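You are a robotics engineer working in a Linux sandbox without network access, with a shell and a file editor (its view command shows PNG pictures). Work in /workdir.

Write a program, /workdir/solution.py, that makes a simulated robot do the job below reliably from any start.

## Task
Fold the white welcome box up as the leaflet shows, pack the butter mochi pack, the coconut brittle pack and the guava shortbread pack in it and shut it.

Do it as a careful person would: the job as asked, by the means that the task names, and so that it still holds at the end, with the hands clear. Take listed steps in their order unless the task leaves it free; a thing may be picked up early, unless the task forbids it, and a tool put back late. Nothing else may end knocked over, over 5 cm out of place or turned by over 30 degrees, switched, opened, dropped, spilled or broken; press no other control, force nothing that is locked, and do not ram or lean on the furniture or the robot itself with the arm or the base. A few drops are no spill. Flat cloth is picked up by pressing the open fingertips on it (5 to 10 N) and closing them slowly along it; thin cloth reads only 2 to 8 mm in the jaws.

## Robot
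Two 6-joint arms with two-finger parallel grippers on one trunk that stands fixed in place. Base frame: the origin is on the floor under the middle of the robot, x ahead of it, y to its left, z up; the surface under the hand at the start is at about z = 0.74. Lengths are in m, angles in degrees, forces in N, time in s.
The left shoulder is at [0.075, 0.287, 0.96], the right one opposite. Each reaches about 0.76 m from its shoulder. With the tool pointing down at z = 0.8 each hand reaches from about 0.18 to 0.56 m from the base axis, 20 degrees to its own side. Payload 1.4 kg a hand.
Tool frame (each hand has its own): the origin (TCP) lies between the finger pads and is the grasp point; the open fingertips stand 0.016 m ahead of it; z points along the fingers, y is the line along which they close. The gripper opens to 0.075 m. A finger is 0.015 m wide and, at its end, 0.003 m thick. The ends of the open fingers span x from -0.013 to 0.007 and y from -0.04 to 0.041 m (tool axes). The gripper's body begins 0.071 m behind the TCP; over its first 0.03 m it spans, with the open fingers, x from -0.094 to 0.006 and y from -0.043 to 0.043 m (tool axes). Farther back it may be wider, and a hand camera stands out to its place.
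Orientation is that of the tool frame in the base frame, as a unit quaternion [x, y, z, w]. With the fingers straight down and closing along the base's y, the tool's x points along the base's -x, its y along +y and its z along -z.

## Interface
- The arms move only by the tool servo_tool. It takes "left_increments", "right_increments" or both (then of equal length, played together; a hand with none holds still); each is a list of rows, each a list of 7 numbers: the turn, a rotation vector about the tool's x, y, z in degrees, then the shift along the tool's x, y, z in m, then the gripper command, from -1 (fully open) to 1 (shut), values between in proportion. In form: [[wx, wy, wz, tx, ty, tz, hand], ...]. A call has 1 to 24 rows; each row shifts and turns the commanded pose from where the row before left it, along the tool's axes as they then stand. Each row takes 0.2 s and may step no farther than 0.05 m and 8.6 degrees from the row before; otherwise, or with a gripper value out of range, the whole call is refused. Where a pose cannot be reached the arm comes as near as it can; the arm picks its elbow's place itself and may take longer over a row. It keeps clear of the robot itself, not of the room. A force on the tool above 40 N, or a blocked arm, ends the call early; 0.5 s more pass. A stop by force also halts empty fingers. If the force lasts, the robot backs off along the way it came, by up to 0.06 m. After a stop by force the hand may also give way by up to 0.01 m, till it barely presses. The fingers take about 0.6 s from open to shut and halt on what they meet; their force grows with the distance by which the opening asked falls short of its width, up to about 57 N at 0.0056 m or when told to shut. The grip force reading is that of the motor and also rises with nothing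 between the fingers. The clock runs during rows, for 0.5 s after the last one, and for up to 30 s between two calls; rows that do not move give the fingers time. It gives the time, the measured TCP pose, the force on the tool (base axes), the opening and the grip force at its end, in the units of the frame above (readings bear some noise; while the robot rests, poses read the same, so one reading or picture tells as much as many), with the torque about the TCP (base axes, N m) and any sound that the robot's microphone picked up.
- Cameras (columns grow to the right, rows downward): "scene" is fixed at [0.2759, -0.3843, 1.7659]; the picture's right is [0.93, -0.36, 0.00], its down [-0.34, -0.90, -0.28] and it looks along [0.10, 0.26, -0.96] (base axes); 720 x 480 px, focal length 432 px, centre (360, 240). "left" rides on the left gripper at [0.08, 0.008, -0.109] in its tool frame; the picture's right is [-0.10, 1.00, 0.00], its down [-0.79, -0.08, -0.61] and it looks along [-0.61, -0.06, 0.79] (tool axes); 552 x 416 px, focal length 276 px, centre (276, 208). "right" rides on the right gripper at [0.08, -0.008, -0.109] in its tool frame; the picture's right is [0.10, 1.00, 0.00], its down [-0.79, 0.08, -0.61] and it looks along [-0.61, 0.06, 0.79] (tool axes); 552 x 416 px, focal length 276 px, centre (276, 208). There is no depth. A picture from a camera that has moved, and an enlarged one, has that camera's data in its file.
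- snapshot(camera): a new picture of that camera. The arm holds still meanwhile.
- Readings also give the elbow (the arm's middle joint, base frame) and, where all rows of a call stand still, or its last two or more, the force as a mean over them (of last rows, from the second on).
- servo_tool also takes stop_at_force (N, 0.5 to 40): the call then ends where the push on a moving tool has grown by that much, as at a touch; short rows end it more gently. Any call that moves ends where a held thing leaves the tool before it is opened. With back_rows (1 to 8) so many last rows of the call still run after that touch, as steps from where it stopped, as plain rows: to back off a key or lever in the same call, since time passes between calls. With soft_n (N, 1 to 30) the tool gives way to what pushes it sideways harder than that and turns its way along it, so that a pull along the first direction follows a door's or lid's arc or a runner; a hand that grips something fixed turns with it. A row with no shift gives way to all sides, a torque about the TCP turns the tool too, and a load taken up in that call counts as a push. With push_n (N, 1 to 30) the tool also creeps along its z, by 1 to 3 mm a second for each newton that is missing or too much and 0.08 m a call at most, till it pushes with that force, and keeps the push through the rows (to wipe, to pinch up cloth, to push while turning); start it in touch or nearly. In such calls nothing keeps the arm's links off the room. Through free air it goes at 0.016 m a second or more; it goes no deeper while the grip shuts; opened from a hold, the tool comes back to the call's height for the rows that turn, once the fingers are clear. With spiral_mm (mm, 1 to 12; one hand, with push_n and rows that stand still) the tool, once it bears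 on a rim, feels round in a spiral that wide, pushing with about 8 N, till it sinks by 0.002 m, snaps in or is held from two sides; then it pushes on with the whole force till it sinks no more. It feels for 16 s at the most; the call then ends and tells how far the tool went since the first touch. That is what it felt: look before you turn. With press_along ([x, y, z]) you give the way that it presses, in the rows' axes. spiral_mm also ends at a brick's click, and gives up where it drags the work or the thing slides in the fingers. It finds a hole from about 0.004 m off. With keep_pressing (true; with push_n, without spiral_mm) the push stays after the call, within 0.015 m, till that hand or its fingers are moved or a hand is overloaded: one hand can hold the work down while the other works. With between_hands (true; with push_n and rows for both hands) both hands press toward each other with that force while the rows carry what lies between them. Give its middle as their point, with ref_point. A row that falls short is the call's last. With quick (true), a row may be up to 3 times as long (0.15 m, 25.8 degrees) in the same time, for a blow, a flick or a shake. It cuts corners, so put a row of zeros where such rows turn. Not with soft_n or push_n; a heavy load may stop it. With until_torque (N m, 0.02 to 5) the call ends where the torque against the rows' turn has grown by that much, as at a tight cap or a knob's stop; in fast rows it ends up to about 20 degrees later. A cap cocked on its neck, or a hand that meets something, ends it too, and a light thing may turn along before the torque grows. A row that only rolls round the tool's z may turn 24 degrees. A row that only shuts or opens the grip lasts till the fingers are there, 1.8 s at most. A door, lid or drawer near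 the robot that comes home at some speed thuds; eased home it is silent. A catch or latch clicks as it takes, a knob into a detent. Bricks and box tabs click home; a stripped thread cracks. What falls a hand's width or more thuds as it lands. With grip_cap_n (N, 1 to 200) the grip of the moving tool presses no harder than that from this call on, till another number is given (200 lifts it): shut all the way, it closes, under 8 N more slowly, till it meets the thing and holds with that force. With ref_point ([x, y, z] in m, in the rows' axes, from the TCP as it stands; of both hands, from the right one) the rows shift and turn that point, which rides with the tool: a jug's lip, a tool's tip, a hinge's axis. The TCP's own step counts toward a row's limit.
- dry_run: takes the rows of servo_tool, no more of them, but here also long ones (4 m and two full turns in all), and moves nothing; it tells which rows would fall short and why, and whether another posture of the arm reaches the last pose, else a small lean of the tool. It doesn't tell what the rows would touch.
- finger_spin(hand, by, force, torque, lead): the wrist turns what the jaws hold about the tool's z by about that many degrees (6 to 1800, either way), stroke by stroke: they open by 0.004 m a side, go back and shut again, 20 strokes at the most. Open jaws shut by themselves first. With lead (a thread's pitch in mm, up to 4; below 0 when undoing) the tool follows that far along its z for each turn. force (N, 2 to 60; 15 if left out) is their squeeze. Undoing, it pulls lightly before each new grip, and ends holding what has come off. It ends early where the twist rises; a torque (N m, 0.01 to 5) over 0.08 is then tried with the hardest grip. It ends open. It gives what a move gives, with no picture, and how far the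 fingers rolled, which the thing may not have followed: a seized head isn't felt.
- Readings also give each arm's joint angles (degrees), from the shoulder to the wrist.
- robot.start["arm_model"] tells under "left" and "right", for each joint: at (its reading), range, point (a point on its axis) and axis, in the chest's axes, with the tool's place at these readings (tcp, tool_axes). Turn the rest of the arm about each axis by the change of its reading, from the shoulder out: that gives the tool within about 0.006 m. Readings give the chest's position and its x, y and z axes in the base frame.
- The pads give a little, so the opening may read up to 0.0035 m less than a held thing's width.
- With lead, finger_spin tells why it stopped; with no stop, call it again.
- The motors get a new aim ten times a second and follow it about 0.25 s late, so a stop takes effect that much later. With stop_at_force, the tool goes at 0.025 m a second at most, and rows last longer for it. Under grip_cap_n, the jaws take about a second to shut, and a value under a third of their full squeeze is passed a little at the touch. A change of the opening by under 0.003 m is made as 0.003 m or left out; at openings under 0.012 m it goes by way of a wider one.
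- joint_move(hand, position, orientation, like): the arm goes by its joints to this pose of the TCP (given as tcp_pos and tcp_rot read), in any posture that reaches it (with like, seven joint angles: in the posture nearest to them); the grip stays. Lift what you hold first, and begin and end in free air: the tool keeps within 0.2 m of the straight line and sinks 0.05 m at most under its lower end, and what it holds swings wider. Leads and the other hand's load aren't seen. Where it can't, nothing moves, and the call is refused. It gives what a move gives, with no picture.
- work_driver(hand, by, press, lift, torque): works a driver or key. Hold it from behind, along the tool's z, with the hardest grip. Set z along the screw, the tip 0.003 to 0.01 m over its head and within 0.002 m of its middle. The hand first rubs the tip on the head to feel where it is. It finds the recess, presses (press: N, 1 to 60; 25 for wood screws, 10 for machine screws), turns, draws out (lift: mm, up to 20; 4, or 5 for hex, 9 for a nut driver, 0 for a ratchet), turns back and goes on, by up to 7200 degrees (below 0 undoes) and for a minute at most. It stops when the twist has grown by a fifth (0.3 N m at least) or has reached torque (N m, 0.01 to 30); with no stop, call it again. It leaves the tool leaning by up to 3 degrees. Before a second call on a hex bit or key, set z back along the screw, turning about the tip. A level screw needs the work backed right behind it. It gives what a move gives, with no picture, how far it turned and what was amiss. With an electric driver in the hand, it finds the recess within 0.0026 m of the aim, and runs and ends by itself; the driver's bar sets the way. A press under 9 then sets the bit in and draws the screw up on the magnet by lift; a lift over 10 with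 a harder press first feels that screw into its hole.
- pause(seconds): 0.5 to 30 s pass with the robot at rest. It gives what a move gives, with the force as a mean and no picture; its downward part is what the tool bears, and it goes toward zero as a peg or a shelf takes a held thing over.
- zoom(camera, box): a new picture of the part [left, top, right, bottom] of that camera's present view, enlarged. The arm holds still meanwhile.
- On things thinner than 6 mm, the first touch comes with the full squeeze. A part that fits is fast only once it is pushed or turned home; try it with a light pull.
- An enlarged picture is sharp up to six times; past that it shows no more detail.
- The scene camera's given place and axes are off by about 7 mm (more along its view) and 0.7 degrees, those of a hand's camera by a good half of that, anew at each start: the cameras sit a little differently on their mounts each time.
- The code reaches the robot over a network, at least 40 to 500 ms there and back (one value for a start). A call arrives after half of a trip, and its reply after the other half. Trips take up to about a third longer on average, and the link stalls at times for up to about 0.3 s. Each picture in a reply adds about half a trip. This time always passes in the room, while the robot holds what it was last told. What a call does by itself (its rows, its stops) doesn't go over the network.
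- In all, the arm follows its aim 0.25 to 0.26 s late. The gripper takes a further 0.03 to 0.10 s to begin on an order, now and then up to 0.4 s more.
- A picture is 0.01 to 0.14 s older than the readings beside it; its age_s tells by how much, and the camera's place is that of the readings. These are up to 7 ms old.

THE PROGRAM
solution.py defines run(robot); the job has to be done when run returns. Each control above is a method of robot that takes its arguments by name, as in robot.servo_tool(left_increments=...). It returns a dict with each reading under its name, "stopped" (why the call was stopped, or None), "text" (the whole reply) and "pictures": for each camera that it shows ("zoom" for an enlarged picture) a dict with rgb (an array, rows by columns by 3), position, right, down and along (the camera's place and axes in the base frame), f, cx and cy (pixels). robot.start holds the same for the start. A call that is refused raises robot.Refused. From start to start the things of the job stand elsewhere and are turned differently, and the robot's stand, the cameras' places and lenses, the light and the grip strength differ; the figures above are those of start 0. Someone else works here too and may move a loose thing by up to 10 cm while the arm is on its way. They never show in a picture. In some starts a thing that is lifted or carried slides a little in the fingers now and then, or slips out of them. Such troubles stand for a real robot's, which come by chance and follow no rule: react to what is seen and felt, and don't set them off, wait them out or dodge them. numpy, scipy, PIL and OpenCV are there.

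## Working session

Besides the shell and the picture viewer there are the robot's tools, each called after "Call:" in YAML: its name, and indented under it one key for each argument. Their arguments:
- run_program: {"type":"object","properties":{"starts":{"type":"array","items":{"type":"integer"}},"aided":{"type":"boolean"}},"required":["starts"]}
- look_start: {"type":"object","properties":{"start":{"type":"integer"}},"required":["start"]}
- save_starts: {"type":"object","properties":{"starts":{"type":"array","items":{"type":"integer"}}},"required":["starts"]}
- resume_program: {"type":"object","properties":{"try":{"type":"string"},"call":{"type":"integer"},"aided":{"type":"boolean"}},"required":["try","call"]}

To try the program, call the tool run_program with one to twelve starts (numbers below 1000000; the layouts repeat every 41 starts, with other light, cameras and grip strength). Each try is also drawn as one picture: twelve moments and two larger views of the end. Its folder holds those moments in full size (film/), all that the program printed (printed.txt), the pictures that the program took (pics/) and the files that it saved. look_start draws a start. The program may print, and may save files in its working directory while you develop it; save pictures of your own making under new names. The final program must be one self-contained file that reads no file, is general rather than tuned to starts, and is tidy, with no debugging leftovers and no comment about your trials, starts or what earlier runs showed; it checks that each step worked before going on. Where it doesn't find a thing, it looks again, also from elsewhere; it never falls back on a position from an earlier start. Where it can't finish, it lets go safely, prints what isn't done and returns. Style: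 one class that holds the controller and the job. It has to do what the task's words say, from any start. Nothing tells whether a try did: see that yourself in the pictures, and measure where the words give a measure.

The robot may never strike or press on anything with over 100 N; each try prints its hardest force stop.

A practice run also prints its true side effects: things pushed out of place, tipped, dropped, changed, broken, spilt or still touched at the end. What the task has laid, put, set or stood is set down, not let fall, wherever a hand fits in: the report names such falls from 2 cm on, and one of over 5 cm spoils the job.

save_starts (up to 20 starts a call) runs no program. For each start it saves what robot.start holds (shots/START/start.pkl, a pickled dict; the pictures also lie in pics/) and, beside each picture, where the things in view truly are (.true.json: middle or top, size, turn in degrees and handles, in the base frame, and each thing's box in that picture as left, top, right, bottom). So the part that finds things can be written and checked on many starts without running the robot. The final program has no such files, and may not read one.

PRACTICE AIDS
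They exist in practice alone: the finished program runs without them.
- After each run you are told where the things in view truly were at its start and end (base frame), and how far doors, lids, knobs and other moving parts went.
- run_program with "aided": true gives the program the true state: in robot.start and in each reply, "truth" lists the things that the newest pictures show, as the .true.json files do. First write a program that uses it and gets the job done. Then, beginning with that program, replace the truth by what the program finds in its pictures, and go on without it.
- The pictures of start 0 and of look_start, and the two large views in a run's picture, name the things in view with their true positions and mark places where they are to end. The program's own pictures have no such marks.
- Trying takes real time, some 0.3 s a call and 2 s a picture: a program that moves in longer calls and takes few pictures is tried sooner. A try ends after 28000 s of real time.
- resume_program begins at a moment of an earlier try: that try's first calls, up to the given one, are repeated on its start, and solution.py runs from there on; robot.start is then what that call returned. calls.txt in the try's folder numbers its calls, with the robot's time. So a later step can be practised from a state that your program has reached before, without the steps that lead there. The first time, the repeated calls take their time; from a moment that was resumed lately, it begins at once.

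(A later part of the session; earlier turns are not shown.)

```bash
cd /workdir; ls; ls dev; cat solution.py; wc -l dev/*.py; cat dev/job.py
```

```text
ckpt
dev
pics
runs
shots
solution.py
start0
__pycache__
exp_flat.py
geo.py
job.py
job_v1.py
kin.py
lib.py
mont.py
off.py
outline.py
reach.py
rect.py
runner.py
top.py
import sys; sys.path.insert(0,'/workdir/dev')
from job import *; from runner import *
class J(Aided,BoxPacker): pass
def run(robot): drive(J,robot,until='raise_lid')
   53 dev/exp_flat.py
   21 dev/geo.py
  762 dev/job.py
  642 dev/job_v1.py
   32 dev/kin.py
  171 dev/lib.py
   10 dev/mont.py
    6 dev/off.py
   20 dev/outline.py
   28 dev/reach.py
   14 dev/rect.py
   63 dev/runner.py
   13 dev/top.py
 1835 total
"""Fold the welcome box, pack the three packs in it and shut it."""
import cv2
import numpy as np
from scipy.spatial.transform import Rotation

HANDS = ("left", "right")
UP = np.array([0.0, 0.0, 1.0])
MM = 0.001
TABLE = 0.74
CARD = 3.0                       # thickness of the card, mm
TIP = 0.016                      # the fingertips stand this far ahead of the TCP
JOINTS = [0, 1, 3, 4, 5, 6]      # the readings that belong to real joints
STIFFNESS = np.array([350.0, 400.0, 300.0, 20.0, 22.0, 20.0])   # N m per radian

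# Creases of the blank in its own frame (mm; y from the front wall to the lid):
# parent panel, a point on the crease, direction to the free edge, depth of the panel.
CREASES = {
    "right side": ("base", (86.5, 0), (1, 0), 47.5),
    "left side": ("base", (-86.5, 0), (-1, 0), 47.5),
    "right front ear": ("right side", (110, -88.3), (0, -1), 60),
    "left front ear": ("left side", (-110, -88.3), (0, -1), 60),
    "right back ear": ("right side", (110, 88.3), (0, 1), 55),
    "left back ear": ("left side", (-110, 88.3), (0, 1), 55),
    "front wall": ("base", (0, -91.5), (0, -1), 48.2),
    "wall top": ("front wall", (0, -139.7), (0, -1), 6.7),
    "inner wall": ("wall top", (0, -146.4), (0, -1), 46),
    "back wall": ("base", (0, 91.5), (0, 1), 48.1),
    "lid": ("back wall", (0, 139.6), (0, 1), 172.7),
    "right lid wing": ("lid", (82.2, 225), (1, 0), 39.4),
    "left lid wing": ("lid", (-82.2, 225), (-1, 0), 39.4),
    "lid flap": ("lid", (0, 312.3), (0, 1), 39.4),
}


def unit(v):
    return np.asarray(v, float) / np.linalg.norm(v)


def turn(axis, degrees):
    return Rotation.from_rotvec(unit(axis) * np.radians(degrees)).as_matrix()


def frame(z, x):
    """The orientation with this z axis and its x axis as near to x as can be."""
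    z = unit(z)
    x = unit(x - z * (z @ x))
    return np.stack([x, np.cross(z, x), z], 1)


def sin(degrees):
    return np.sin(np.radians(degrees))


def cos(degrees):
    return np.cos(np.radians(degrees))


def wrap(degrees):
    return (degrees + 180) % 360 - 180


def finger_points():
    """Points on the two shut fingers, in the tool's axes, from the middle of their tips."""
    back = np.arange(0, 0.07, 0.002)
    return np.array([(x, side * (0.003 + 0.21 * b), -b) for b in back
                     for x in (0.007, -0.008 - 0.7 * b) for side in (-1, 1)])


def placed(name, angle):
    """Rotation and shift that take a panel from the flat blank to where these angles put it."""
    if name == "base":
        return np.eye(3), np.zeros(3)
    parent, point, outward, _ = CREASES[name]
    rot, shift = placed(parent, angle)
    fold, hinge = turn((outward[1], -outward[0], 0), angle[name]), np.array([*point, CARD / 2])
    return rot @ fold, shift + rot @ (hinge - fold @ hinge)


class BoxPacker:
    def __init__(self, robot):
        self.robot = robot
        self.reading = robot.start
        chest = np.array(robot.start["chest position"])
        self.arms = {}
        for hand in HANDS:
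            model = robot.start["arm_model"][hand]
            axes = np.array(model["axis"])[JOINTS]
            self.arms[hand] = dict(
                at=np.radians(np.array(model["at"])[JOINTS]),
                range=np.radians(np.array(model["range"])[JOINTS]),
                point=np.array(model["point"])[JOINTS] + chest,
                axis=axes / np.linalg.norm(axes, axis=1)[:, None],
                tcp=np.array(model["tcp"]) + chest,
                rot=Rotation.from_matrix(np.array(model["tool_axes"]).T).as_matrix())
        self.command = {hand: self.pose(hand) for hand in HANDS}
        self.opening = {hand: 75.0 for hand in HANDS}
        self.centre = None
        self.yaw = None
        self.angle = {name: 0.0 for name in CREASES}

    # ---------------------------------------------------------------- the arms

    def pose(self, hand):
        return (np.array(self.reading[hand + "_tcp_pos"]),
                Rotation.from_quat(self.reading[hand + "_tcp_rot"]).as_matrix())

    def joints(self, hand):
        return np.radians(np.array(self.reading[hand + "_joint angles"])[JOINTS])

    def width(self, hand):
        return self.reading[hand + "_grip_width"] / MM

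    def force(self, hand):
        return np.array(self.reading[hand + "_force"])

    def forward(self, hand, q):
        """Place and orientation of the tool, and a point on each joint's axis with that axis."""
        arm = self.arms[hand]
        turns = Rotation.from_rotvec(arm["axis"] * (q - arm["at"])[:, None]).as_matrix()
        rot, shift, points, axes = np.eye(3), np.zeros(3), [], []
        for point, axis, step in zip(arm["point"], arm["axis"], turns):
            points.append(rot @ point + shift)
            axes.append(rot @ axis)
            shift = shift + rot @ (point - step @ point)
            rot = rot @ step
        return rot @ arm["tcp"] + shift, rot @ arm["rot"], np.array(points), np.array(axes)

    def inverse(self, hand, p, rot, q=None):
        """Joint angles for a pose, and how far inside their ranges they are (below 0: out of reach)."""
        arm = self.arms[hand]
        low, high = arm["range"].T
        seeds = [q] if q is not None else [arm["at"] * [1, 1, 1, 1, 1, 0] + [0, 0, 0, 0, 0, roll]
                                           for roll in (0, 1.4, -1.4)]
        for q in seeds:
            for _ in range(40):
                now, now_rot, points, axes = self.forward(hand, q)
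                error = np.r_[p - now, 0.2 * Rotation.from_matrix(rot @ now_rot.T).as_rotvec()]
                if np.linalg.norm(error) < 1e-4:
                    return q, np.degrees(np.minimum(q - low, high - q).min())
                jacobian = np.vstack([np.cross(axes, now - points).T, 0.2 * axes.T])
                step = jacobian.T @ np.linalg.solve(jacobian @ jacobian.T + 1e-4 * np.eye(6), error)
                q = np.clip(q + step * min(1, 0.4 / np.abs(step).max()), low, high)
        return q, -np.linalg.norm(error) / MM

    def room(self, hand, poses):
        """The least margin of the joints along these poses, in degrees."""
        q, least = None, 180
        for pose in poses:
            q, margin = self.inverse(hand, pose[0], pose[1], q)
            least = min(least, margin)
        return least

    def within_reach(self, hand, p, rot, seed=None):
        """The place nearest to p, toward the shoulder, that the tool can take, with its joint angles."""
        back = unit((self.shoulder(hand) - p) * [1, 1, 0])
        for nearer in np.arange(0, 0.12, 0.012):
            q, margin = self.inverse(hand, p + back * nearer, rot, seed)
            if margin > 2:
                return p + back * nearer, q
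        return p, self.inverse(hand, p, rot, seed)[0]

    def eased(self, hand, tip, rot, margin=8, most=64):
        """This orientation, pointed away from the shoulder as far as the arm needs to bring the fingertips there."""
        axis = np.cross(tip - self.shoulder(hand), UP)
        for more in range(0, most, 4):
            tilted = turn(axis, more) @ rot
            if self.inverse(hand, tip - tilted[:, 2] * TIP, tilted)[1] > margin:
                break
        return tilted

    def bearing(self, hand, p, rot, force, at=None):
        """The command that makes the soft arm push with this force while the tool is at (p, rot)."""
        q, _ = self.inverse(hand, p, rot, self.joints(hand))
        now, now_rot, points, axes = self.forward(hand, q)
        at = p + rot[:, 2] * TIP if at is None else at
        torque = np.cross(axes, at + now - p - points) @ force
        bent, bent_rot, _, _ = self.forward(hand, q + torque / STIFFNESS)
        return p + bent - now, bent_rot @ now_rot.T @ rot

    def rows(self, hand, way, step, sweep, count):
        p0, rot0 = self.command[hand]
        rows = []
        for p, rot, *opening in way:
            if opening:
                self.opening[hand] = float(np.clip(opening[0], 0, 75))
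            spin = Rotation.from_matrix(rot0.T @ rot).as_rotvec()
            n = int(max(count, np.ceil(np.linalg.norm(p - p0) / step),
                        np.ceil(np.degrees(np.linalg.norm(spin)) / sweep)))
            for i in range(n):
                here = rot0 @ Rotation.from_rotvec(spin * i / n).as_matrix()
                rows.append([float(v) for v in (*np.degrees(spin / n), *(here.T @ (p - p0) / n),
                                                1 - self.opening[hand] / 37.5)])
            p0, rot0 = p, rot
        self.command[hand] = (p0, rot0)
        return rows

    def move(self, ways, step=0.03, sweep=7.0, count=1, **options):
        """Runs each hand through its list of (place, orientation[, opening]); False if it fell short."""
        rows = {hand: self.rows(hand, way, step, sweep, count) for hand, way in ways.items()}
        length = max(len(r) for r in rows.values())
        for r in rows.values():
            r += [[0.0] * 6 + r[-1][6:]] * (length - len(r))
        for first in range(0, length, 24):
            self.reading = self.robot.servo_tool(
                **{hand + "_increments": r[first:first + 24] for hand, r in rows.items()}, **options)
            short = [hand for hand in rows
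                     if self.reading["stopped"] or hand + " hand out of reach" in self.reading["text"]]
            if short:
                self.command.update({hand: self.pose(hand) for hand in short})
                return False
        return True

    def shift(self, hand, by, **options):
        p, rot = self.command[hand]
        return self.move({hand: [(p + by, rot)]}, **options)

    def jaws(self, hand, opening, **options):
        return self.move({hand: [(*self.command[hand], opening)]}, **options)

    def raised(self, hand, p, rot, height):
        """The pose over this one with the fingertips at that height or more, and its joint angles."""
        tip = p + rot[:, 2] * TIP
        tip[2] = max(tip[2], height)
        rot = self.eased(hand, tip, rot, 4, 32)
        p, q = self.within_reach(hand, tip - rot[:, 2] * TIP, rot)
        return p, rot, q

    def travel(self, hand, p, rot, opening, height=0.845):
        """Goes up to a free height, across with the wrist turning the way it can, and down to the pose."""
        p0, rot0 = self.in_step(hand)
        start, start_rot, q0 = self.raised(hand, p0, rot0, height)
        end, end_rot, q1 = self.raised(hand, p, rot, height)
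        n = int(max(1, np.ceil(np.degrees(np.abs(q1 - q0).max()) / 12)))
        way = [(start, start_rot)]
        for s in np.arange(1, n) / n:
            way.append((*self.raised(hand, start + s * (end - start), self.forward(hand, q0 + s * (q1 - q0))[1], 0)[:2],
                        opening))
        way += [(end, end_rot, opening)] + [(p + unit(end - p + UP * MM) * left * MM, rot) for left in (26, 14, 6, 0)
                                            if left * MM <= np.linalg.norm(end - p)]
        return self.move({hand: way}, step=0.035, sweep=8, grip_cap_n=200)

    def in_step(self, hand):
        """The pose commanded last, or the measured one where a free hand is clearly not there."""
        (p, rot), (now, now_rot) = self.command[hand], self.pose(hand)
        if np.linalg.norm(p - now) > 12 * MM or Rotation.from_matrix(rot.T @ now_rot).magnitude() > 0.06:
            self.note("resync", hand, (p - now) / MM)
            self.command[hand] = now, now_rot
        return self.command[hand]

    def touch(self, hand, depth=22, step=1.2):
        """Lowers the hand till it bears on something; gives the TCP's height at the first touch."""
        for _ in range(int(depth / step)):
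            self.shift(hand, -UP * step * MM)
            if self.force(hand)[2] > 8:
                return self.pose(hand)[0][2] + 0.2 * MM * (self.force(hand)[2] - 3)
        raise RuntimeError("the %s hand found nothing under it" % hand)

    def shoulder(self, hand):
        return self.arms[hand]["point"][0] * [1, 1, 0]

    def park(self, hand):
        side = 1 if hand == "left" else -1
        self.travel(hand, np.array([0.25, side * 0.42, 0.97]), frame(-UP, np.array([-1.0, -side * 0.5, 0])), 75)

    # ---------------------------------------------------------------- the box

    def axes(self):
        return turn(UP, self.yaw)

    def at(self, x, y, z=0.0):
        """A point of the box's frame (mm) in the base frame."""
        return np.r_[self.centre, TABLE] + self.axes() @ np.array([x, y, z]) * MM

    def along(self, x, y, z=0.0):
        return self.axes() @ unit([x, y, z])

    def slide(self, centre, yaw):
        """Slides the flat blank over the table with two fingertips pressed on its base."""
        hand = "right"
        for _ in range(3):
            way, spin = np.r_[centre - self.centre, 0], wrap(yaw - self.yaw)
            length = np.linalg.norm(way)
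            if length < 14 * MM:
                return
            spin = np.clip(spin * 1.3, -0.4 * length / MM, 0.4 * length / MM)
            rot = frame(-UP, self.along(1, 0))
            p = self.at(25, 0, 3) + UP * TIP
            self.travel(hand, p + UP * 5 * MM, rot, 75)
            p[2] = self.touch(hand)
            self.move({hand: [self.bearing(hand, p, rot, -20 * UP)]})
            push = 9 * way / length - 20 * UP
            goal = p + way * 1.15
            self.move({hand: [self.bearing(hand, p + (goal - p) * s, turn(UP, spin * s) @ rot, push)
                              for s in np.linspace(0, 1, 7)]}, count=2)
            for _ in range(3):
                lag = (goal - self.pose(hand)[0]) @ way / length
                if lag > 4 * MM:
                    self.shift(hand, way / length * lag, step=0.008)
            self.lift(hand)
            self.look()

    def carry(self, centre, yaw, within=8):
        """Moves the box over the table by the side wall that faces the robot."""
        hand = "right"
        for _ in range(3):
            way, spin = np.r_[centre - self.centre, 0], wrap(yaw - self.yaw)
            if np.linalg.norm(way) < within * MM and abs(spin) < within / 2:
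                return
            p, middle = self.at(88.5, 0, 18) + UP * TIP, self.at(0, 0)

            def poses(side):
                return [(middle + way * s + turn(UP, spin * s) @ (p - middle),
                         turn(UP, spin * s) @ frame(-UP, self.along(0, side))) for s in np.linspace(0, 1, 6)]

            path = max(map(poses, (1, -1)), key=lambda way: self.room(hand, way))
< truncated lines 356-489 >
...      raise RuntimeError("the %s would not fold up" % name)

    def panel(self, name, **angles):
        """A panel's crease point and its unit vectors: to the free edge, along the crease, out of its inner face."""
        _, point, outward, _ = CREASES[name]
        rot, shift = placed(name, {**self.angle, **angles})
        out, normal = self.axes() @ rot @ [*outward, 0], self.axes() @ rot @ UP
        return self.at(*(rot @ [*point, CARD / 2] + shift)), out, np.cross(out, normal), normal

    def apart(self, hand, poses, least):
        """An orientation, leaning away from the other hand, with which all of poses(orientation) are in reach."""
        side = 1 if hand == "right" else -1
        away = unit((poses(np.eye(3))[0][0] - self.shoulder(hand)) * [1, 1, 0])
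        for more in range(0, 44, 4):
            rot = frame(self.along(0, side) * -np.tan(np.radians(least)) + away * np.tan(np.radians(more)) - UP,
                        self.along(1, 0))
            way = poses(rot)
            if self.room(hand, [(way[0][0] + UP * 45 * MM, way[0][1])] + way) > 8:
                break
        return rot

    def hold(self, hand, x, y, load=20):
        """Pins the base to the table with the shut fingers."""
        tip = self.at(x, y, CARD)
        rot = self.apart(hand, lambda rot: [(tip + UP * 15 * MM - rot[:, 2] * TIP, rot)], 18)
        self.travel(hand, tip - rot[:, 2] * TIP + UP * 10 * MM, rot, 0)
        self.touch(hand)
        self.move({hand: [self.bearing(hand, self.pose(hand)[0], rot, -load * UP)]}, count=2)

    def follow(self, hand, way, name=None, limit=0.012, **options):
        """Goes through the poses one by one and makes up for the soft arm's lag as it goes."""
        lag = np.zeros(3)
        for p, rot, *opening in way:
            self.move({hand: [(p + lag, rot, *opening)]}, **{"step": 0.012, **options})
            lag += 0.7 * (p - self.pose(hand)[0])
            lag = np.clip(lag, -limit, limit) * [1, 1, 0] + UP * np.clip(lag[2], -2 * MM, 6 * MM)
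            self.trace(name, (p - self.pose(hand)[0], lag), hand)

    def fold_ear(self, name, hand, over=160):
        """Sweeps an ear in and far past square with the shut fingers, while the other hand holds the base."""
        wall, (side, end), _, length = CREASES[name]
        sign, outward = np.sign(side), self.along(0, end)
        slant = 45 * cos(self.angle[wall])

        def pose(angle, rot, clear=0.0):
            height = np.interp(angle, (0, 60, 160), (12, 32, 16))
            radius = np.interp(angle, (30, 90), (length - 10, 36))
            hinge = self.at(sign * (88 + slant * (1 if clear else 0.4)), end, height)
            if sign > 0:
                rot = rot @ turn(UP, -np.sign(end) * np.interp(angle, (30, 150), (-45, 0)))
            fold = turn(UP, sign * np.sign(end) * angle)
            out, normal = fold @ outward, fold @ self.along(-sign, 0)
            points = finger_points() @ rot.T
            points = points[points[:, 2] < (48 - height if clear else 42 - height) * MM]
            tip = (hinge + out * (radius * MM - np.mean(points @ out))
                   - normal * ((CARD / 2 + clear) * MM + np.max(points @ normal)))
            return tip - rot[:, 2] * TIP, rot

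        first = min(self.angle[name], 90)
        angles = np.r_[np.arange(first + 15, over, 24), over, over]
        rot = self.apart(hand, lambda rot: [pose(first, rot, 9)] + [pose(a, rot) for a in angles[::2]], 10)
        self.travel(hand, *pose(first, rot, 9), 0)
        self.follow(hand, [pose(a, rot) for a in angles], name)
        self.move({hand: [pose(a, rot, 4) for a in (120, 85)]})
        self.lift(hand)
        self.trace(name, None)

    def against(self, name, angle, offset, radius, rot, clear=0.0):
        """The pose in which the shut fingers touch a panel's outer face, their tips this far from its crease."""
        hinge, out, along, normal = self.panel(name, **{name: angle})
        points = finger_points() @ rot.T
        points = points[points @ out < (CREASES[name][3] + 1 - radius) * MM + max(0, np.min(points @ out))]
        tip = (hinge + along * offset * MM + out * radius * MM
               - normal * ((CARD / 2 + clear) * MM + np.max(points @ normal)))
        return tip - rot[:, 2] * TIP, rot

    def bend_over(self, name, hand, over, push, towards, offset=50):
        """Pushes a standing panel over and down, so that it springs back to square and no farther."""
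        depth = CREASES[name][3]
        offset *= np.sign(self.panel(name)[2] @ towards)
        first = min(self.angle[name], 90)
        angles = np.linspace(first, 135, 4)[1:]

        def pose(angle, rot, clear=0.0):
            return self.against(name, angle, offset, depth - np.interp(angle, (70, 135), (18, 9)), rot, clear)

        rot = self.apart(hand, lambda rot: [pose(first, rot, 9)] + [pose(a, rot) for a in angles], 10)
        self.travel(hand, *pose(first, rot, 9), 0)
        self.follow(hand, [pose(a, rot) for a in angles], name)
        for share in (0.2, 0.4, 0.6, 0.8, 1):
            angle = 135 + share * (over - 135)
            normal = self.panel(name, **{name: angle})[3]
            force = normal * (8 + share * (push - 8)) + 4 * normal * [1, 1, 0]
            self.move({hand: [self.bearing(hand, *pose(angle, rot), force)]}, count=2)
            self.trace(name, (pose(angle, rot)[0] - self.pose(hand)[0], 0), hand)
        self.move({hand: [pose(a, rot, 4) for a in (135, 110, 90)]}, count=2)
        self.lift(hand)
        self.trace(name, None)

    def push_in(self, name, hand, offset=0.0):
        """Pushes a side wall upright."""
        def pose(angle, rot, clear=0.0):
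            return self.against(name, angle, offset, 30, rot, clear)

        rot = self.apart(hand, lambda rot: [pose(70, rot, 9), pose(100, rot)], 10)
        self.travel(hand, *pose(70, rot, 9), 0)
        self.follow(hand, [pose(a, rot) for a in (90, 104)], name)
        self.move({hand: [pose(75, rot, 5)]})
        self.lift(hand)
        self.trace(name, None)

    def withdraw(self, hand):
        """Takes a hand up and out of the other one's way."""
        self.lift(hand, 70)
        side = 1 if hand == "right" else -1
        p, rot = self.command[hand]
        self.travel(hand, np.r_[self.at(0, side * 220)[:2], 0.88], rot, self.opening[hand])

    def take_wall(self, y=0.0):
        """Grips the side wall that faces the robot from above; gives the TCP's pose."""
        hand = "right"
        p = self.at(88.5, y, 18) + UP * TIP
        rot = max((frame(-UP, self.along(0, side)) for side in (1, -1)), key=lambda rot: self.room(hand, [(p, rot)]))
        self.travel(hand, p + self.along(1, 0) * 6 * MM, rot, 55)
        self.move({hand: [(p, rot, 0)]}, count=6, grip_cap_n=30)
        return p, rot

    def front_pose(self, u, z, lean, width, pitch):
        """The left tool with its inner fingertip u inside the front crease and z over the table."""
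        rot = turn(self.along(0, 1), pitch) @ turn(self.along(1, 0), lean) @ frame(-UP, self.along(1, 0))
        inner = np.sign(rot[:, 1] @ self.along(0, 1)) * rot[:, 1]
        return self.at(0, u - 91.5, z) - inner * width / 2 * MM - rot[:, 2] * TIP, rot, width

    def front_way(self, rows):
        """The left tool's poses for rows of front_pose, pitched outward as far as the arm needs to reach them."""
        for pitch in range(0, 44, 4):
            way = [self.front_pose(*row, pitch) for row in rows]
            if self.room("left", way) > 7:
                break
        self.note("pitch", pitch)
        return way

    def inner_wall(self):
        self.withdraw("left")
        self.lift("right")
        p, rot = self.take_wall(-10)
        hinge, tilt = self.at(0, 91.5), turn(self.along(1, 0), -13)
        self.move({"right": [(hinge + tilt @ (p - hinge) + UP * 3 * MM, tilt @ rot)]}, count=5)
        self.state()
        way = self.front_way([(-114, 36, 55, 0), (-90, 35, 55, 0), (-68, 35, 55, 0)])
        self.travel("left", *way[0])
        self.follow("left", way[1:], "wall top")
        self.move({"right": [(p, rot)]}, count=5)
        self.jaws("right", 40, count=2, grip_cap_n=200)
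        self.lift("right")
        self.look()
        self.hold("right", 0, 45, 28)

    def roll_front(self):
        hand = "left"
        way = self.front_way([(-66, 52, 48, 0), (-54, 66, 40, 0), (-36, 78, 33, 20), (-16, 85, 30, 50), (4, 86, 30, 58),
                              (22, 82, 30, 58), (35, 72, 30, 58), (36, 60, 28, 56),
                              (30, 50, 25, 52), (28, 39, 19, 45), (25, 27, 12, 37), (23, 17, 6, 32), (22, 9, 4, 30)])
        self.follow(hand, way[:8], "wall top")
        self.follow(hand, way[8:], "wall top", limit=0)

    def click_home(self):
        hand = "left"
        for opening in (6, 8):
            self.jaws(hand, opening, count=6)
        for _ in range(6):
            self.shift(hand, -UP * 3 * MM)
            if self.force(hand)[2] > 14:
                break
        self.jaws(hand, 30, count=3)
        self.lift(hand)

    def seat(self):
        hand = "right"
        self.park("left")
        self.lift(hand)
        self.look()
        rot = turn(self.along(1, 0), -7) @ frame(-UP, self.along(0, 1))
        self.travel(hand, self.at(0, -85.5, 61) - rot[:, 2] * TIP, rot, 0)
        self.touch(hand)
        p = self.pose(hand)[0]
        for load in (16, 26):
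            self.move({hand: [self.bearing(hand, p, rot, -load * UP)]}, count=2)
        self.lift(hand)

    def flap(self):
        self.look()
        self.crease("lid flap", np.array([0.42, self.row + 0.05]), 98, 5, 58)

    def wings(self):
        self.crease("left lid wing", np.array([0.41, self.row + 0.05]), 174, 0.5, 88)
        self.crease("right lid wing", np.array([0.44, self.row + 0.05]), 174, 0.5, 88)

    def lid_point(self, wall, lid, x, s, out):
        """A point s from the lid's crease and so far out from its inner face, at these angles."""
        rot, shift = placed("lid", {"back wall": wall, "lid": lid})
        return self.at(*(rot @ [x, CREASES["lid"][1][1] + s, CARD / 2 + out] + shift))

    def raise_lid(self):
        """Stands the back wall and the lid up by the near wing, which swivels between the fingers."""
        self.look()
        self.withdraw("right")
        self.hold("left", -20, -45)
        hand = "right"

        def pose(wall, opening):
            rot = turn(self.along(1, 0), np.interp(wall, (0, 85), (0, 55))) @ frame(-UP, self.along(0, 1))
            return self.lid_point(wall, 0, 82, 105, 28), rot, opening

        self.travel(hand, *pose(0, 36))
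        self.jaws(hand, 0, count=5, grip_cap_n=14)
        self.note("w", self.width(hand))
        self.follow(hand, [pose(a, 0) for a in np.linspace(0, 85, 7)[1:]], "lid")
        self.follow(hand, [pose(a, 0) for a in (65, 45)], "lid")
        self.jaws(hand, 36, count=3, grip_cap_n=200)
        p, rot = self.command[hand]
        self.move({hand: [(p - rot[:, 2] * 50 * MM, rot)]})
        self.look()

    def shut_lid(self):
        hand = "right"
        self.look()
        points = finger_points()

        def pose(wall, lid, clear=0.0):
            total = wall + lid
            rot = turn(self.along(1, 0), np.interp(total, (15, 50, 90, 180), (-50, -42, -18, 0))) @ frame(-UP, self.along(1, 0))
            s = np.interp(total, (15, 45, 90, 150), (150, 140, 125, 110))
            hinge = self.lid_point(wall, lid, 0, 0, 0)
            out, normal = unit(self.lid_point(wall, lid, 0, 1, 0) - hinge), unit(self.lid_point(wall, lid, 0, 0, 1) - hinge)
            rot = self.eased(hand, hinge + out * s * MM + UP * 0.03, rot)
            near = points @ rot.T
            near = near[near @ out < (174 - s) * MM + max(0, np.min(near @ out))]
            tip = hinge + out * s * MM - normal * ((CARD / 2 + clear) * MM + np.max(near @ normal))
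            return tip - rot[:, 2] * TIP, rot

        wall, lid = self.angle["back wall"], self.angle["lid"]
        self.lift("left", 70)
        tip = self.at(0, -89, 52)
        rot = self.eased("left", tip + UP * 0.03, turn(self.along(1, 0), 48) @ frame(-UP, self.along(1, 0)))
        self.travel("left", tip - rot[:, 2] * TIP + UP * 10 * MM, rot, 0)
        self.touch("left")
        self.move({"left": [self.bearing("left", self.pose("left")[0], rot, -14 * UP)]}, count=2)
        self.note(self.pose("left")[0] + rot[:, 2] * TIP - tip)
        self.robot.snapshot(camera="left")
        p, rot = pose(wall, lid, 10)
        self.travel(hand, p + self.along(0, 1) * 45 * MM, rot, 0, 0.90)
        self.move({hand: [(p, rot)]})
        self.follow(hand, [pose(wall + (90 - wall) * s, lid + (30 - lid) * s) for s in np.linspace(0, 1, 8)], "lid")
        self.state()
        self.follow(hand, [pose(90, a) for a in (38, 44, 50, 58, 66, 72, 77, 80, 83)], "lid")
        self.robot.snapshot(camera="left")
        self.follow(hand, [pose(90, a) for a in (86, 90)], "lid")
        for _ in range(6):
            self.shift(hand, -UP * 2 * MM)
            self.trace("lid", (np.zeros(3), 0))
            if self.force(hand)[2] > 14:
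                break
        self.robot.snapshot(camera="left")
        self.robot.pause(seconds=8)
        p, rot = self.pose("left")
        self.move({"left": [(p + UP * 2 * MM, rot), (p - rot[:, 2] * 60 * MM, rot)]}, count=2)
        self.lift(hand, 20)
        self.state()
        self.lift(hand, 110)
        self.state()
        self.robot.pause(seconds=10)
        self.robot.snapshot(camera="left")

    def square_sides(self):
        self.carry(np.array([0.43, self.row]), 180)
        self.withdraw("right")
        self.hold("left", 0, -40)
        for name in ("right side", "left side"):
            self.bend_over(name, "right", 156, 22, self.along(0, 1))
            self.look()

    def ears(self):
        for end, holder, pusher, y in (("back", "left", "right", -40), ("front", "right", "left", 40)):
            if end == "front":
                self.withdraw(pusher)
                self.hold(holder, 0, y)
            for side in ("right", "left"):
                self.fold_ear("%s %s ear" % (side, end), pusher)
                self.look()
        self.push_in("left side", "left", 50 * np.sign(self.panel("left side")[2] @ self.along(0, -1)))

    def note(self, *words):
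        pass

    def trace(self, name, lean, hand="right"):
        pass

    def lay_square(self):
        self.look()
        self.park("left")
        self.slide(np.array([max(self.edge + 0.11, 0.385), self.centre[1]]), 180)

    def near_side(self):
        self.row = self.centre[1]
        self.crease("right side")

    def far_side(self):
        self.carry(np.array([0.39, self.row]), 180)
        self.crease("left side")

    def steps(self):
        return [self.lay_square, self.near_side, self.far_side, self.square_sides, self.ears, self.inner_wall, self.roll_front, self.click_home,
                self.seat, self.flap, self.wings, self.raise_lid, self.shut_lid]
```

```bash
cd /workdir; cat dev/runner.py; cat dev/off.py; cat dev/mont.py; cat dev/top.py; cat dev/outline.py
```

```text
from job import CREASES
import pickle, glob, os, numpy as np
np.set_printoptions(precision=3,suppress=True,linewidth=200)
class Proxy:
    def __init__(s,r): s._r=r; s.n=0; s.start=r.start; s.Refused=r.Refused; s.truth={}; s.eat(r.start); s.last=''
    def eat(s,rep):
        for t in rep.get('truth',[]): s.truth[t['name'].replace('white welcome box','').strip() or 'box']=t
        if 't' in rep: s.t=rep['t']
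    def __getattr__(s,k):
        f=getattr(s._r,k)
        def g(**kw):
            s.n+=1; rep=f(**kw); s.eat(rep)
            ex=[l for l in rep.get('text','').split('\n') if k in ('servo_tool','pause') and not l.startswith(tuple(h+x for h in ('left','right') for x in ('_',' joints allow'))+('t:','chest','stops so'))]
            for l in ex:
                l=l.replace('hand out of reach, approached as far as the arm can','').replace('(1 is at the shoulder)','').replace('; the commanded pose is now the measured one','').replace('(the readings are from after the stop)','')
                if l[-50:-30]!=s.last or 'stopped' in l or len(l)<60: print(' >>%d'%s.n,l[:100])
                s.last=l[-50:-30]
            return rep
        return g
def short(n): return ''.join(w[0] for w in n.split())
class Dev:
    verbose=True
    def note(s,*w): print('  ',*w)
    def true(s,n): return s.robot.truth.get(n,{}).get('now',0.0)
    def trace(s,name,lean,hand='right'):
        if not s.verbose: return
        a=s.true(name)+(s.true('inner wall') if name=='wall top' else 0)
        if lean is None: print('| rest %.0f'%a,s.drift())
        elif isinstance(lean,tuple) and name=='wall top': print('%.0f,%.0f,%.0f s%.0f,%.0f e%.0f,%.0f d%.0f F%.0f%s;'%(*[s.true(n) for n in ('front wall','wall top','inner wall','right side','left side','right front ear','left front ear')],1000*np.linalg.norm(lean[0]),np.linalg.norm(s.force(hand)),s.drift()))
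        elif isinstance(lean,tuple) and name=='lid': print('%.0f,%.0f w%.0f,%.0f f%.0f d%.0f F%.0f%s;'%(*[s.true(n) for n in ('back wall','lid','right lid wing','left lid wing','lid flap')],1000*np.linalg.norm(lean[0]),s.force(hand)[2],s.drift()),end=' ')
        elif isinstance(lean,tuple): print('%.0f(%.0f%s) e%.0f F%.0f%s;'%(a,s.true(CREASES[name][0]),'',1000*np.linalg.norm(lean[0]),np.linalg.norm(s.force(hand)),s.drift()),end=' ')
        else: print('%d:%.0f/w%.0f/F%.0f%s'%(lean,a,s.width('right'),s.force('right')[2],s.drift()),end=' ')
    def drift(s):
        b=s.robot.truth['box']; now=np.r_[np.array(b['centre'][:2])*1000,b['yaw']%360]; d=now-getattr(s,'seen',now)
        if np.abs(d).max()<2 and hasattr(s,'seen'): return ''
        s.seen=now; return '<%d,%d,%d>'%tuple(d.round())
    def state(s,tag=''):
        T=s.robot.truth; b=T['box']
        print(tag,'[%d] t%.0f'%(s.robot.n,s.robot.t),b['centre'][:2],b['yaw'],'tilt %d'%b['tilt'] if b['tilt'] else '',' '.join('%s=%.0f'%(short(n),t['now']) for n,t in sorted(T.items()) if abs(t.get('now',0))>1.5))
    def save(s,step):
        d={k:v for k,v in s.__dict__.items() if k!='robot'}; d['_n']=s.robot.n; d['_step']=step; d['_truth']=s.robot.truth
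        pickle.dump(d,open('/workdir/ckpt/t%.1f_%s.pkl'%(s.robot.t,key(s.reading)),'wb'))
    def load(s):
        st=s.robot.start; d=pickle.load(open('/workdir/ckpt/t%.1f_%s.pkl'%(st['t'],key(st)),'rb'))
        s.robot.n=d.pop('_n'); step=d.pop('_step'); s.robot.truth={**d.pop('_truth'),**s.robot.truth}; s.__dict__.update(d); return step
def key(r): return '%d'%round(r['right_tcp_pos'][1]*100+100)
class Aided(Dev):
    def look(s,*a,**k):
        T=s.robot.truth; s.centre=np.array(T['box']['centre'][:2]); s.yaw=T['box']['yaw']
        if not hasattr(s,'edge'): s.edge=s.centre[0]-0.185
        for n in s.angle: s.angle[n]=s.true(n)
def drive(cls,robot,until=None,first=None):
    p=Proxy(robot)
    if robot.start['t']>0:
        j=cls.__new__(cls); j.robot=p; k=j.load(); names=[f.__name__ for f in j.steps()]
        k=names.index(first) if first else names.index(k)+1
    else: j=cls(p); k=0
    for f in j.steps()[k:]:
        try: f()
        except RuntimeError as e: print('FAIL',e); j.state(); break
        j.pause_mark=None; j.reading=p.pause(seconds=0.5); j.save(f.__name__); j.state('== '+f.__name__)
        if f.__name__==until: break
    return j
import sys,pickle; sys.path.insert(0,'/workdir/dev')
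from job import *
np.set_printoptions(precision=3,suppress=True,linewidth=200)
class R: pass
def offline(n=5,cls=BoxPacker):
    r=R(); r.start=pickle.load(open(f'/workdir/shots/{n}/start.pkl','rb')); return cls(r)
import sys, cv2, numpy as np
out=sys.argv[1]; cols=int(sys.argv[2]); fs=sys.argv[3:]
ims=[cv2.imread(f) for f in fs]
W=min(720,1500//cols); H=W*2//3
o=[]
for f,i in zip(fs,ims):
    s=min(W/i.shape[1],H/i.shape[0]); i=cv2.resize(i,None,fx=s,fy=s,interpolation=cv2.INTER_AREA)
    c=np.zeros((H,W,3),np.uint8); c[:i.shape[0],:i.shape[1]]=i[:H,:W]; cv2.putText(c,f.split('/')[-1][:-4],(4,16),0,0.5,(0,255,255),1); o.append(c)
while len(o)%cols: o.append(np.zeros_like(o[0]))
cv2.imwrite(out,np.vstack([np.hstack(o[i:i+cols]) for i in range(0,len(o),cols)]))
import pickle,json,numpy as np,cv2,sys
def top(c,x0=0.1,x1=0.85,y0=0.45,y1=-0.85,s=0.0035,z=0.74):
    xs=np.arange(x1,x0,-s); ys=np.arange(y0,y1,-s)
    X,Y=np.meshgrid(xs,ys,indexing='ij'); d=np.stack([X,Y,np.full_like(X,z)],-1)-c['position']
    w=d@np.array(c['along']); u=c['cx']+c['f']*(d@np.array(c['right']))/w; v=c['cy']+c['f']*(d@np.array(c['down']))/w
    return cv2.remap(np.array(c['rgb']),(u-.5).astype('f4'),(v-.5).astype('f4'),cv2.INTER_LINEAR)
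if __name__=='__main__':
    ims=[]
    for n in range(20):
        st=pickle.load(open(f'/workdir/shots/{n}/start.pkl','rb')); im=top(st['pictures']['scene'])[...,::-1].copy()
        b=[t for t in json.load(open(f'/workdir/shots/{n}/pics/000_scene.true.json'))['things'] if t['name']=='white welcome box']
        cv2.putText(im,'%d %s'%(n,(*b[0]['centre'][:2],b[0]['yaw']) if b else ''),(3,208),0,0.42,(0,255,255),1); ims.append(im)
    cv2.imwrite('/workdir/pics/tops.png',np.vstack([np.hstack(ims[i:i+4]) for i in range(0,20,4)]))
import json,cv2,numpy as np
def load(f):
    c=json.load(open(f+'.json')); c={k:np.array(v) for k,v in c.items()}; c['rgb']=cv2.imread(f+'.png'); return c
def rect(c,cx,cy,yaw,sc,xs,ys,z=0.743):
    X,Y=np.meshgrid(xs,ys,indexing='ij'); a=np.radians(yaw)
    P=np.stack([cx+sc*(np.cos(a)*X-np.sin(a)*Y)/1000,cy+sc*(np.sin(a)*X+np.cos(a)*Y)/1000,0*X+z],-1)-c['position']
    w=P@c['along']; u=c['cx']+c['f']*(P@c['right'])/w; v=c['cy']+c['f']*(P@c['down'])/w
    return cv2.remap(c['rgb'],(u-.5).astype('f4'),(v-.5).astype('f4'),cv2.INTER_CUBIC)
if __name__=='__main__':
    import sys
    cx,cy,yaw,sc=map(float,sys.argv[1:5]); s=3
    xs=np.arange(-145,145,1/s); ys=np.arange(-205,360,1/s)
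    a=rect(load('runs/004_start2/pics/003_zoom'),cx,cy,yaw,sc,xs,ys); b=rect(load('runs/004_start2/pics/004_zoom'),cx,cy,yaw,sc,xs,ys)
    im=np.where((ys<145)[None,:,None],a,b).astype('f4')
    im=np.clip((im-90)*2.4,0,255).astype('u1')
    for y in range(-200,360,20):
        u=int((y+205)*s); cv2.putText(im,str(y),(u-12,12),0,0.36,(0,0,255),1)
        for x in range(-140,141,20): cv2.circle(im,(u,int((x+145)*s)),1,(0,0,255),-1)
    for x in range(-140,141,20): cv2.putText(im,str(x),(0,int((x+145)*s)+4),0,0.36,(0,0,255),1)
    cv2.imwrite('pics/outline.png',im)
```

```bash
cd /workdir; sed -n 352,492p dev/job.py
```

```text
        pivot = valley + inward * inset * MM
        choices = []
        for pitch in (0, 8, -8) if flat else (0, 12, -12, 24, -24):
            for side in (1, -1):
                upright = turn(inward, pitch) @ frame(-UP, side * axis)
                point = pivot + side * axis * offset * MM
                poses = [pose(-8 if flat else 0, 75, point + UP * 15 * MM, upright), pose(lean_to, depth, point, upright)]
                choices.append((min(self.room(hand, poses), 4) - abs(pitch) / 20 + 0.01 * self.room(hand, poses[:1]), len(choices), point, upright))
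        score, _, pivot, upright = max(choices)
        level = 0.0
        if flat:
            heights = []
            for lean in (-8, 5):
                p, rot = pose(lean, 75, pivot, upright)
                above = UP * (4 - min(0, 75 * sin(lean) + CARD)) * MM
                if heights:
                    self.move({hand: [(self.command[hand][0] + UP * 8 * MM, rot), (p + above, rot)]})
                else:
                    self.travel(hand, p + above, rot, 75)
                heights.append(self.touch(hand) - p[2])
            level = np.clip(-8 + np.degrees((heights[0] - heights[1]) / (75 * MM)), -8, 4)
            pivot = pivot + UP * heights[1]
            self.note(name, "level at %.1f, height %.1f, score %.1f" % (level, heights[1] / MM, score))
        else:
            p, rot = pose(level, 75, pivot, upright)
            self.travel(hand, p + UP * 5 * MM, rot, 75)
            pivot = pivot + UP * (self.touch(hand) - p[2])
        load, sink = 26 if low else 23, 0.0

        def press(lean, width, short=0.0, **options):
            """Leans the tool about its pinned finger, with the jaws told to close a little past this width."""
            nonlocal sink
            p, rot = pose(lean, width, pivot - UP * sink, upright)
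            push = load * (0.2 * inward * (lean > level + 1) - UP)
            self.move({hand: [(*self.bearing(hand, p, rot, push, pivot), width - short)]}, **options)
            sink = np.clip(sink + 0.1 * MM * (load - self.force(hand)[2]), -3 * MM, 5 * MM)
            self.trace(name, lean)

        def rock(start, leans, edge):
            """Takes the free edge, so high over the fingertip, and rocks it up; gives how high it got, 0 if it slipped."""
            press(start, 75, grip_cap_n=200)
            press(start, 75)
            for _ in range(6):
                before = self.width(hand)
                press(start, before - 1, 9, count=2, grip_cap_n=14)
                if before - self.width(hand) < 1:
                    break
            pinned = self.width(hand) - np.sqrt(depth ** 2 - edge ** 2)
            for lean in leans:
                rise = np.clip(edge + pinned * sin(lean), 0, 0.95 * depth)
                width = pinned * cos(lean) + np.sqrt(depth ** 2 - rise ** 2)
                press(start + lean, width, 6, sweep=4.5)
                if self.width(hand) < width - 4 and edge < 6:
                    lean = None
                    break
            else:
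                self.wait(3)
            width = self.width(hand)
            self.move({hand: [(*self.command[hand], width + 4)]}, grip_cap_n=200)
            press(start + (lean or 0), 75, step=0.003)
            return 0 if lean is None else lean + np.degrees(np.arcsin(rise / depth))

        if low:
            edge = depth * sin(angle)
            for attempt in range(8 if flat else 0):
                start = level + (0, 0, -0.8, 0.4)[attempt % 4]
                if attempt % 2 == 0:
                    rock(start, (3, 6.5), 0)
                elif rock(start, (3.5, 7, 11, 16, 21), 1):
                    edge = depth * sin(20)
                    break
            if edge > 5:
                rock(max(level, -2), (7, 13, 19), edge)
        else:
            press(level, 75)
            for step in path:
                press(*step, count=2, grip_cap_n=30)
            self.wait(dwell)
            self.trace(name, 99)
            for step in path[-2:2:-1] + [(path[3][0], 70)]:
                press(*step, grip_cap_n=200)
        self.lift(hand)
        self.trace(name, None)

    def wait(self, seconds):
        if seconds:
            self.reading = self.robot.pause(seconds=seconds)

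    def crease(self, name, place, over, dwell, rest):
        """Folds a panel that lies on the table up and bends it over, so that it stays standing."""
        for _ in range(7):
            self.carry(place, 180, 14)
            self.pinch(name, over, dwell)
            self.look()
            if self.angle[name] > rest:
                return
        raise RuntimeError("the %s would not fold up" % name)

    def panel(self, name, **angles):
        """A panel's crease point and its unit vectors: to the free edge, along the crease, out of its inner face."""
        _, point, outward, _ = CREASES[name]
        rot, shift = placed(name, {**self.angle, **angles})
        out, normal = self.axes() @ rot @ [*outward, 0], self.axes() @ rot @ UP
        return self.at(*(rot @ [*point, CARD / 2] + shift)), out, np.cross(out, normal), normal

    def apart(self, hand, poses, least):
        """An orientation, leaning away from the other hand, with which all of poses(orientation) are in reach."""
        side = 1 if hand == "right" else -1
        away = unit((poses(np.eye(3))[0][0] - self.shoulder(hand)) * [1, 1, 0])
        for more in range(0, 44, 4):
            rot = frame(self.along(0, side) * -np.tan(np.radians(least)) + away * np.tan(np.radians(more)) - UP,
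                        self.along(1, 0))
            way = poses(rot)
            if self.room(hand, [(way[0][0] + UP * 45 * MM, way[0][1])] + way) > 8:
                break
        return rot

    def hold(self, hand, x, y, load=20):
        """Pins the base to the table with the shut fingers."""
        tip = self.at(x, y, CARD)
        rot = self.apart(hand, lambda rot: [(tip + UP * 15 * MM - rot[:, 2] * TIP, rot)], 18)
        self.travel(hand, tip - rot[:, 2] * TIP + UP * 10 * MM, rot, 0)
        self.touch(hand)
        self.move({hand: [self.bearing(hand, self.pose(hand)[0], rot, -load * UP)]}, count=2)

    def follow(self, hand, way, name=None, limit=0.012, **options):
        """Goes through the poses one by one and makes up for the soft arm's lag as it goes."""
        lag = np.zeros(3)
        for p, rot, *opening in way:
            self.move({hand: [(p + lag, rot, *opening)]}, **{"step": 0.012, **options})
            lag += 0.7 * (p - self.pose(hand)[0])
            lag = np.clip(lag, -limit, limit) * [1, 1, 0] + UP * np.clip(lag[2], -2 * MM, 6 * MM)
            self.trace(name, (p - self.pose(hand)[0], lag), hand)

    def fold_ear(self, name, hand, over=160):
        """Sweeps an ear in and far past square with the shut fingers, while the other hand holds the base."""
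        wall, (side, end), _, length = CREASES[name]
        sign, outward = np.sign(side), self.along(0, end)
        slant = 45 * cos(self.angle[wall])
```

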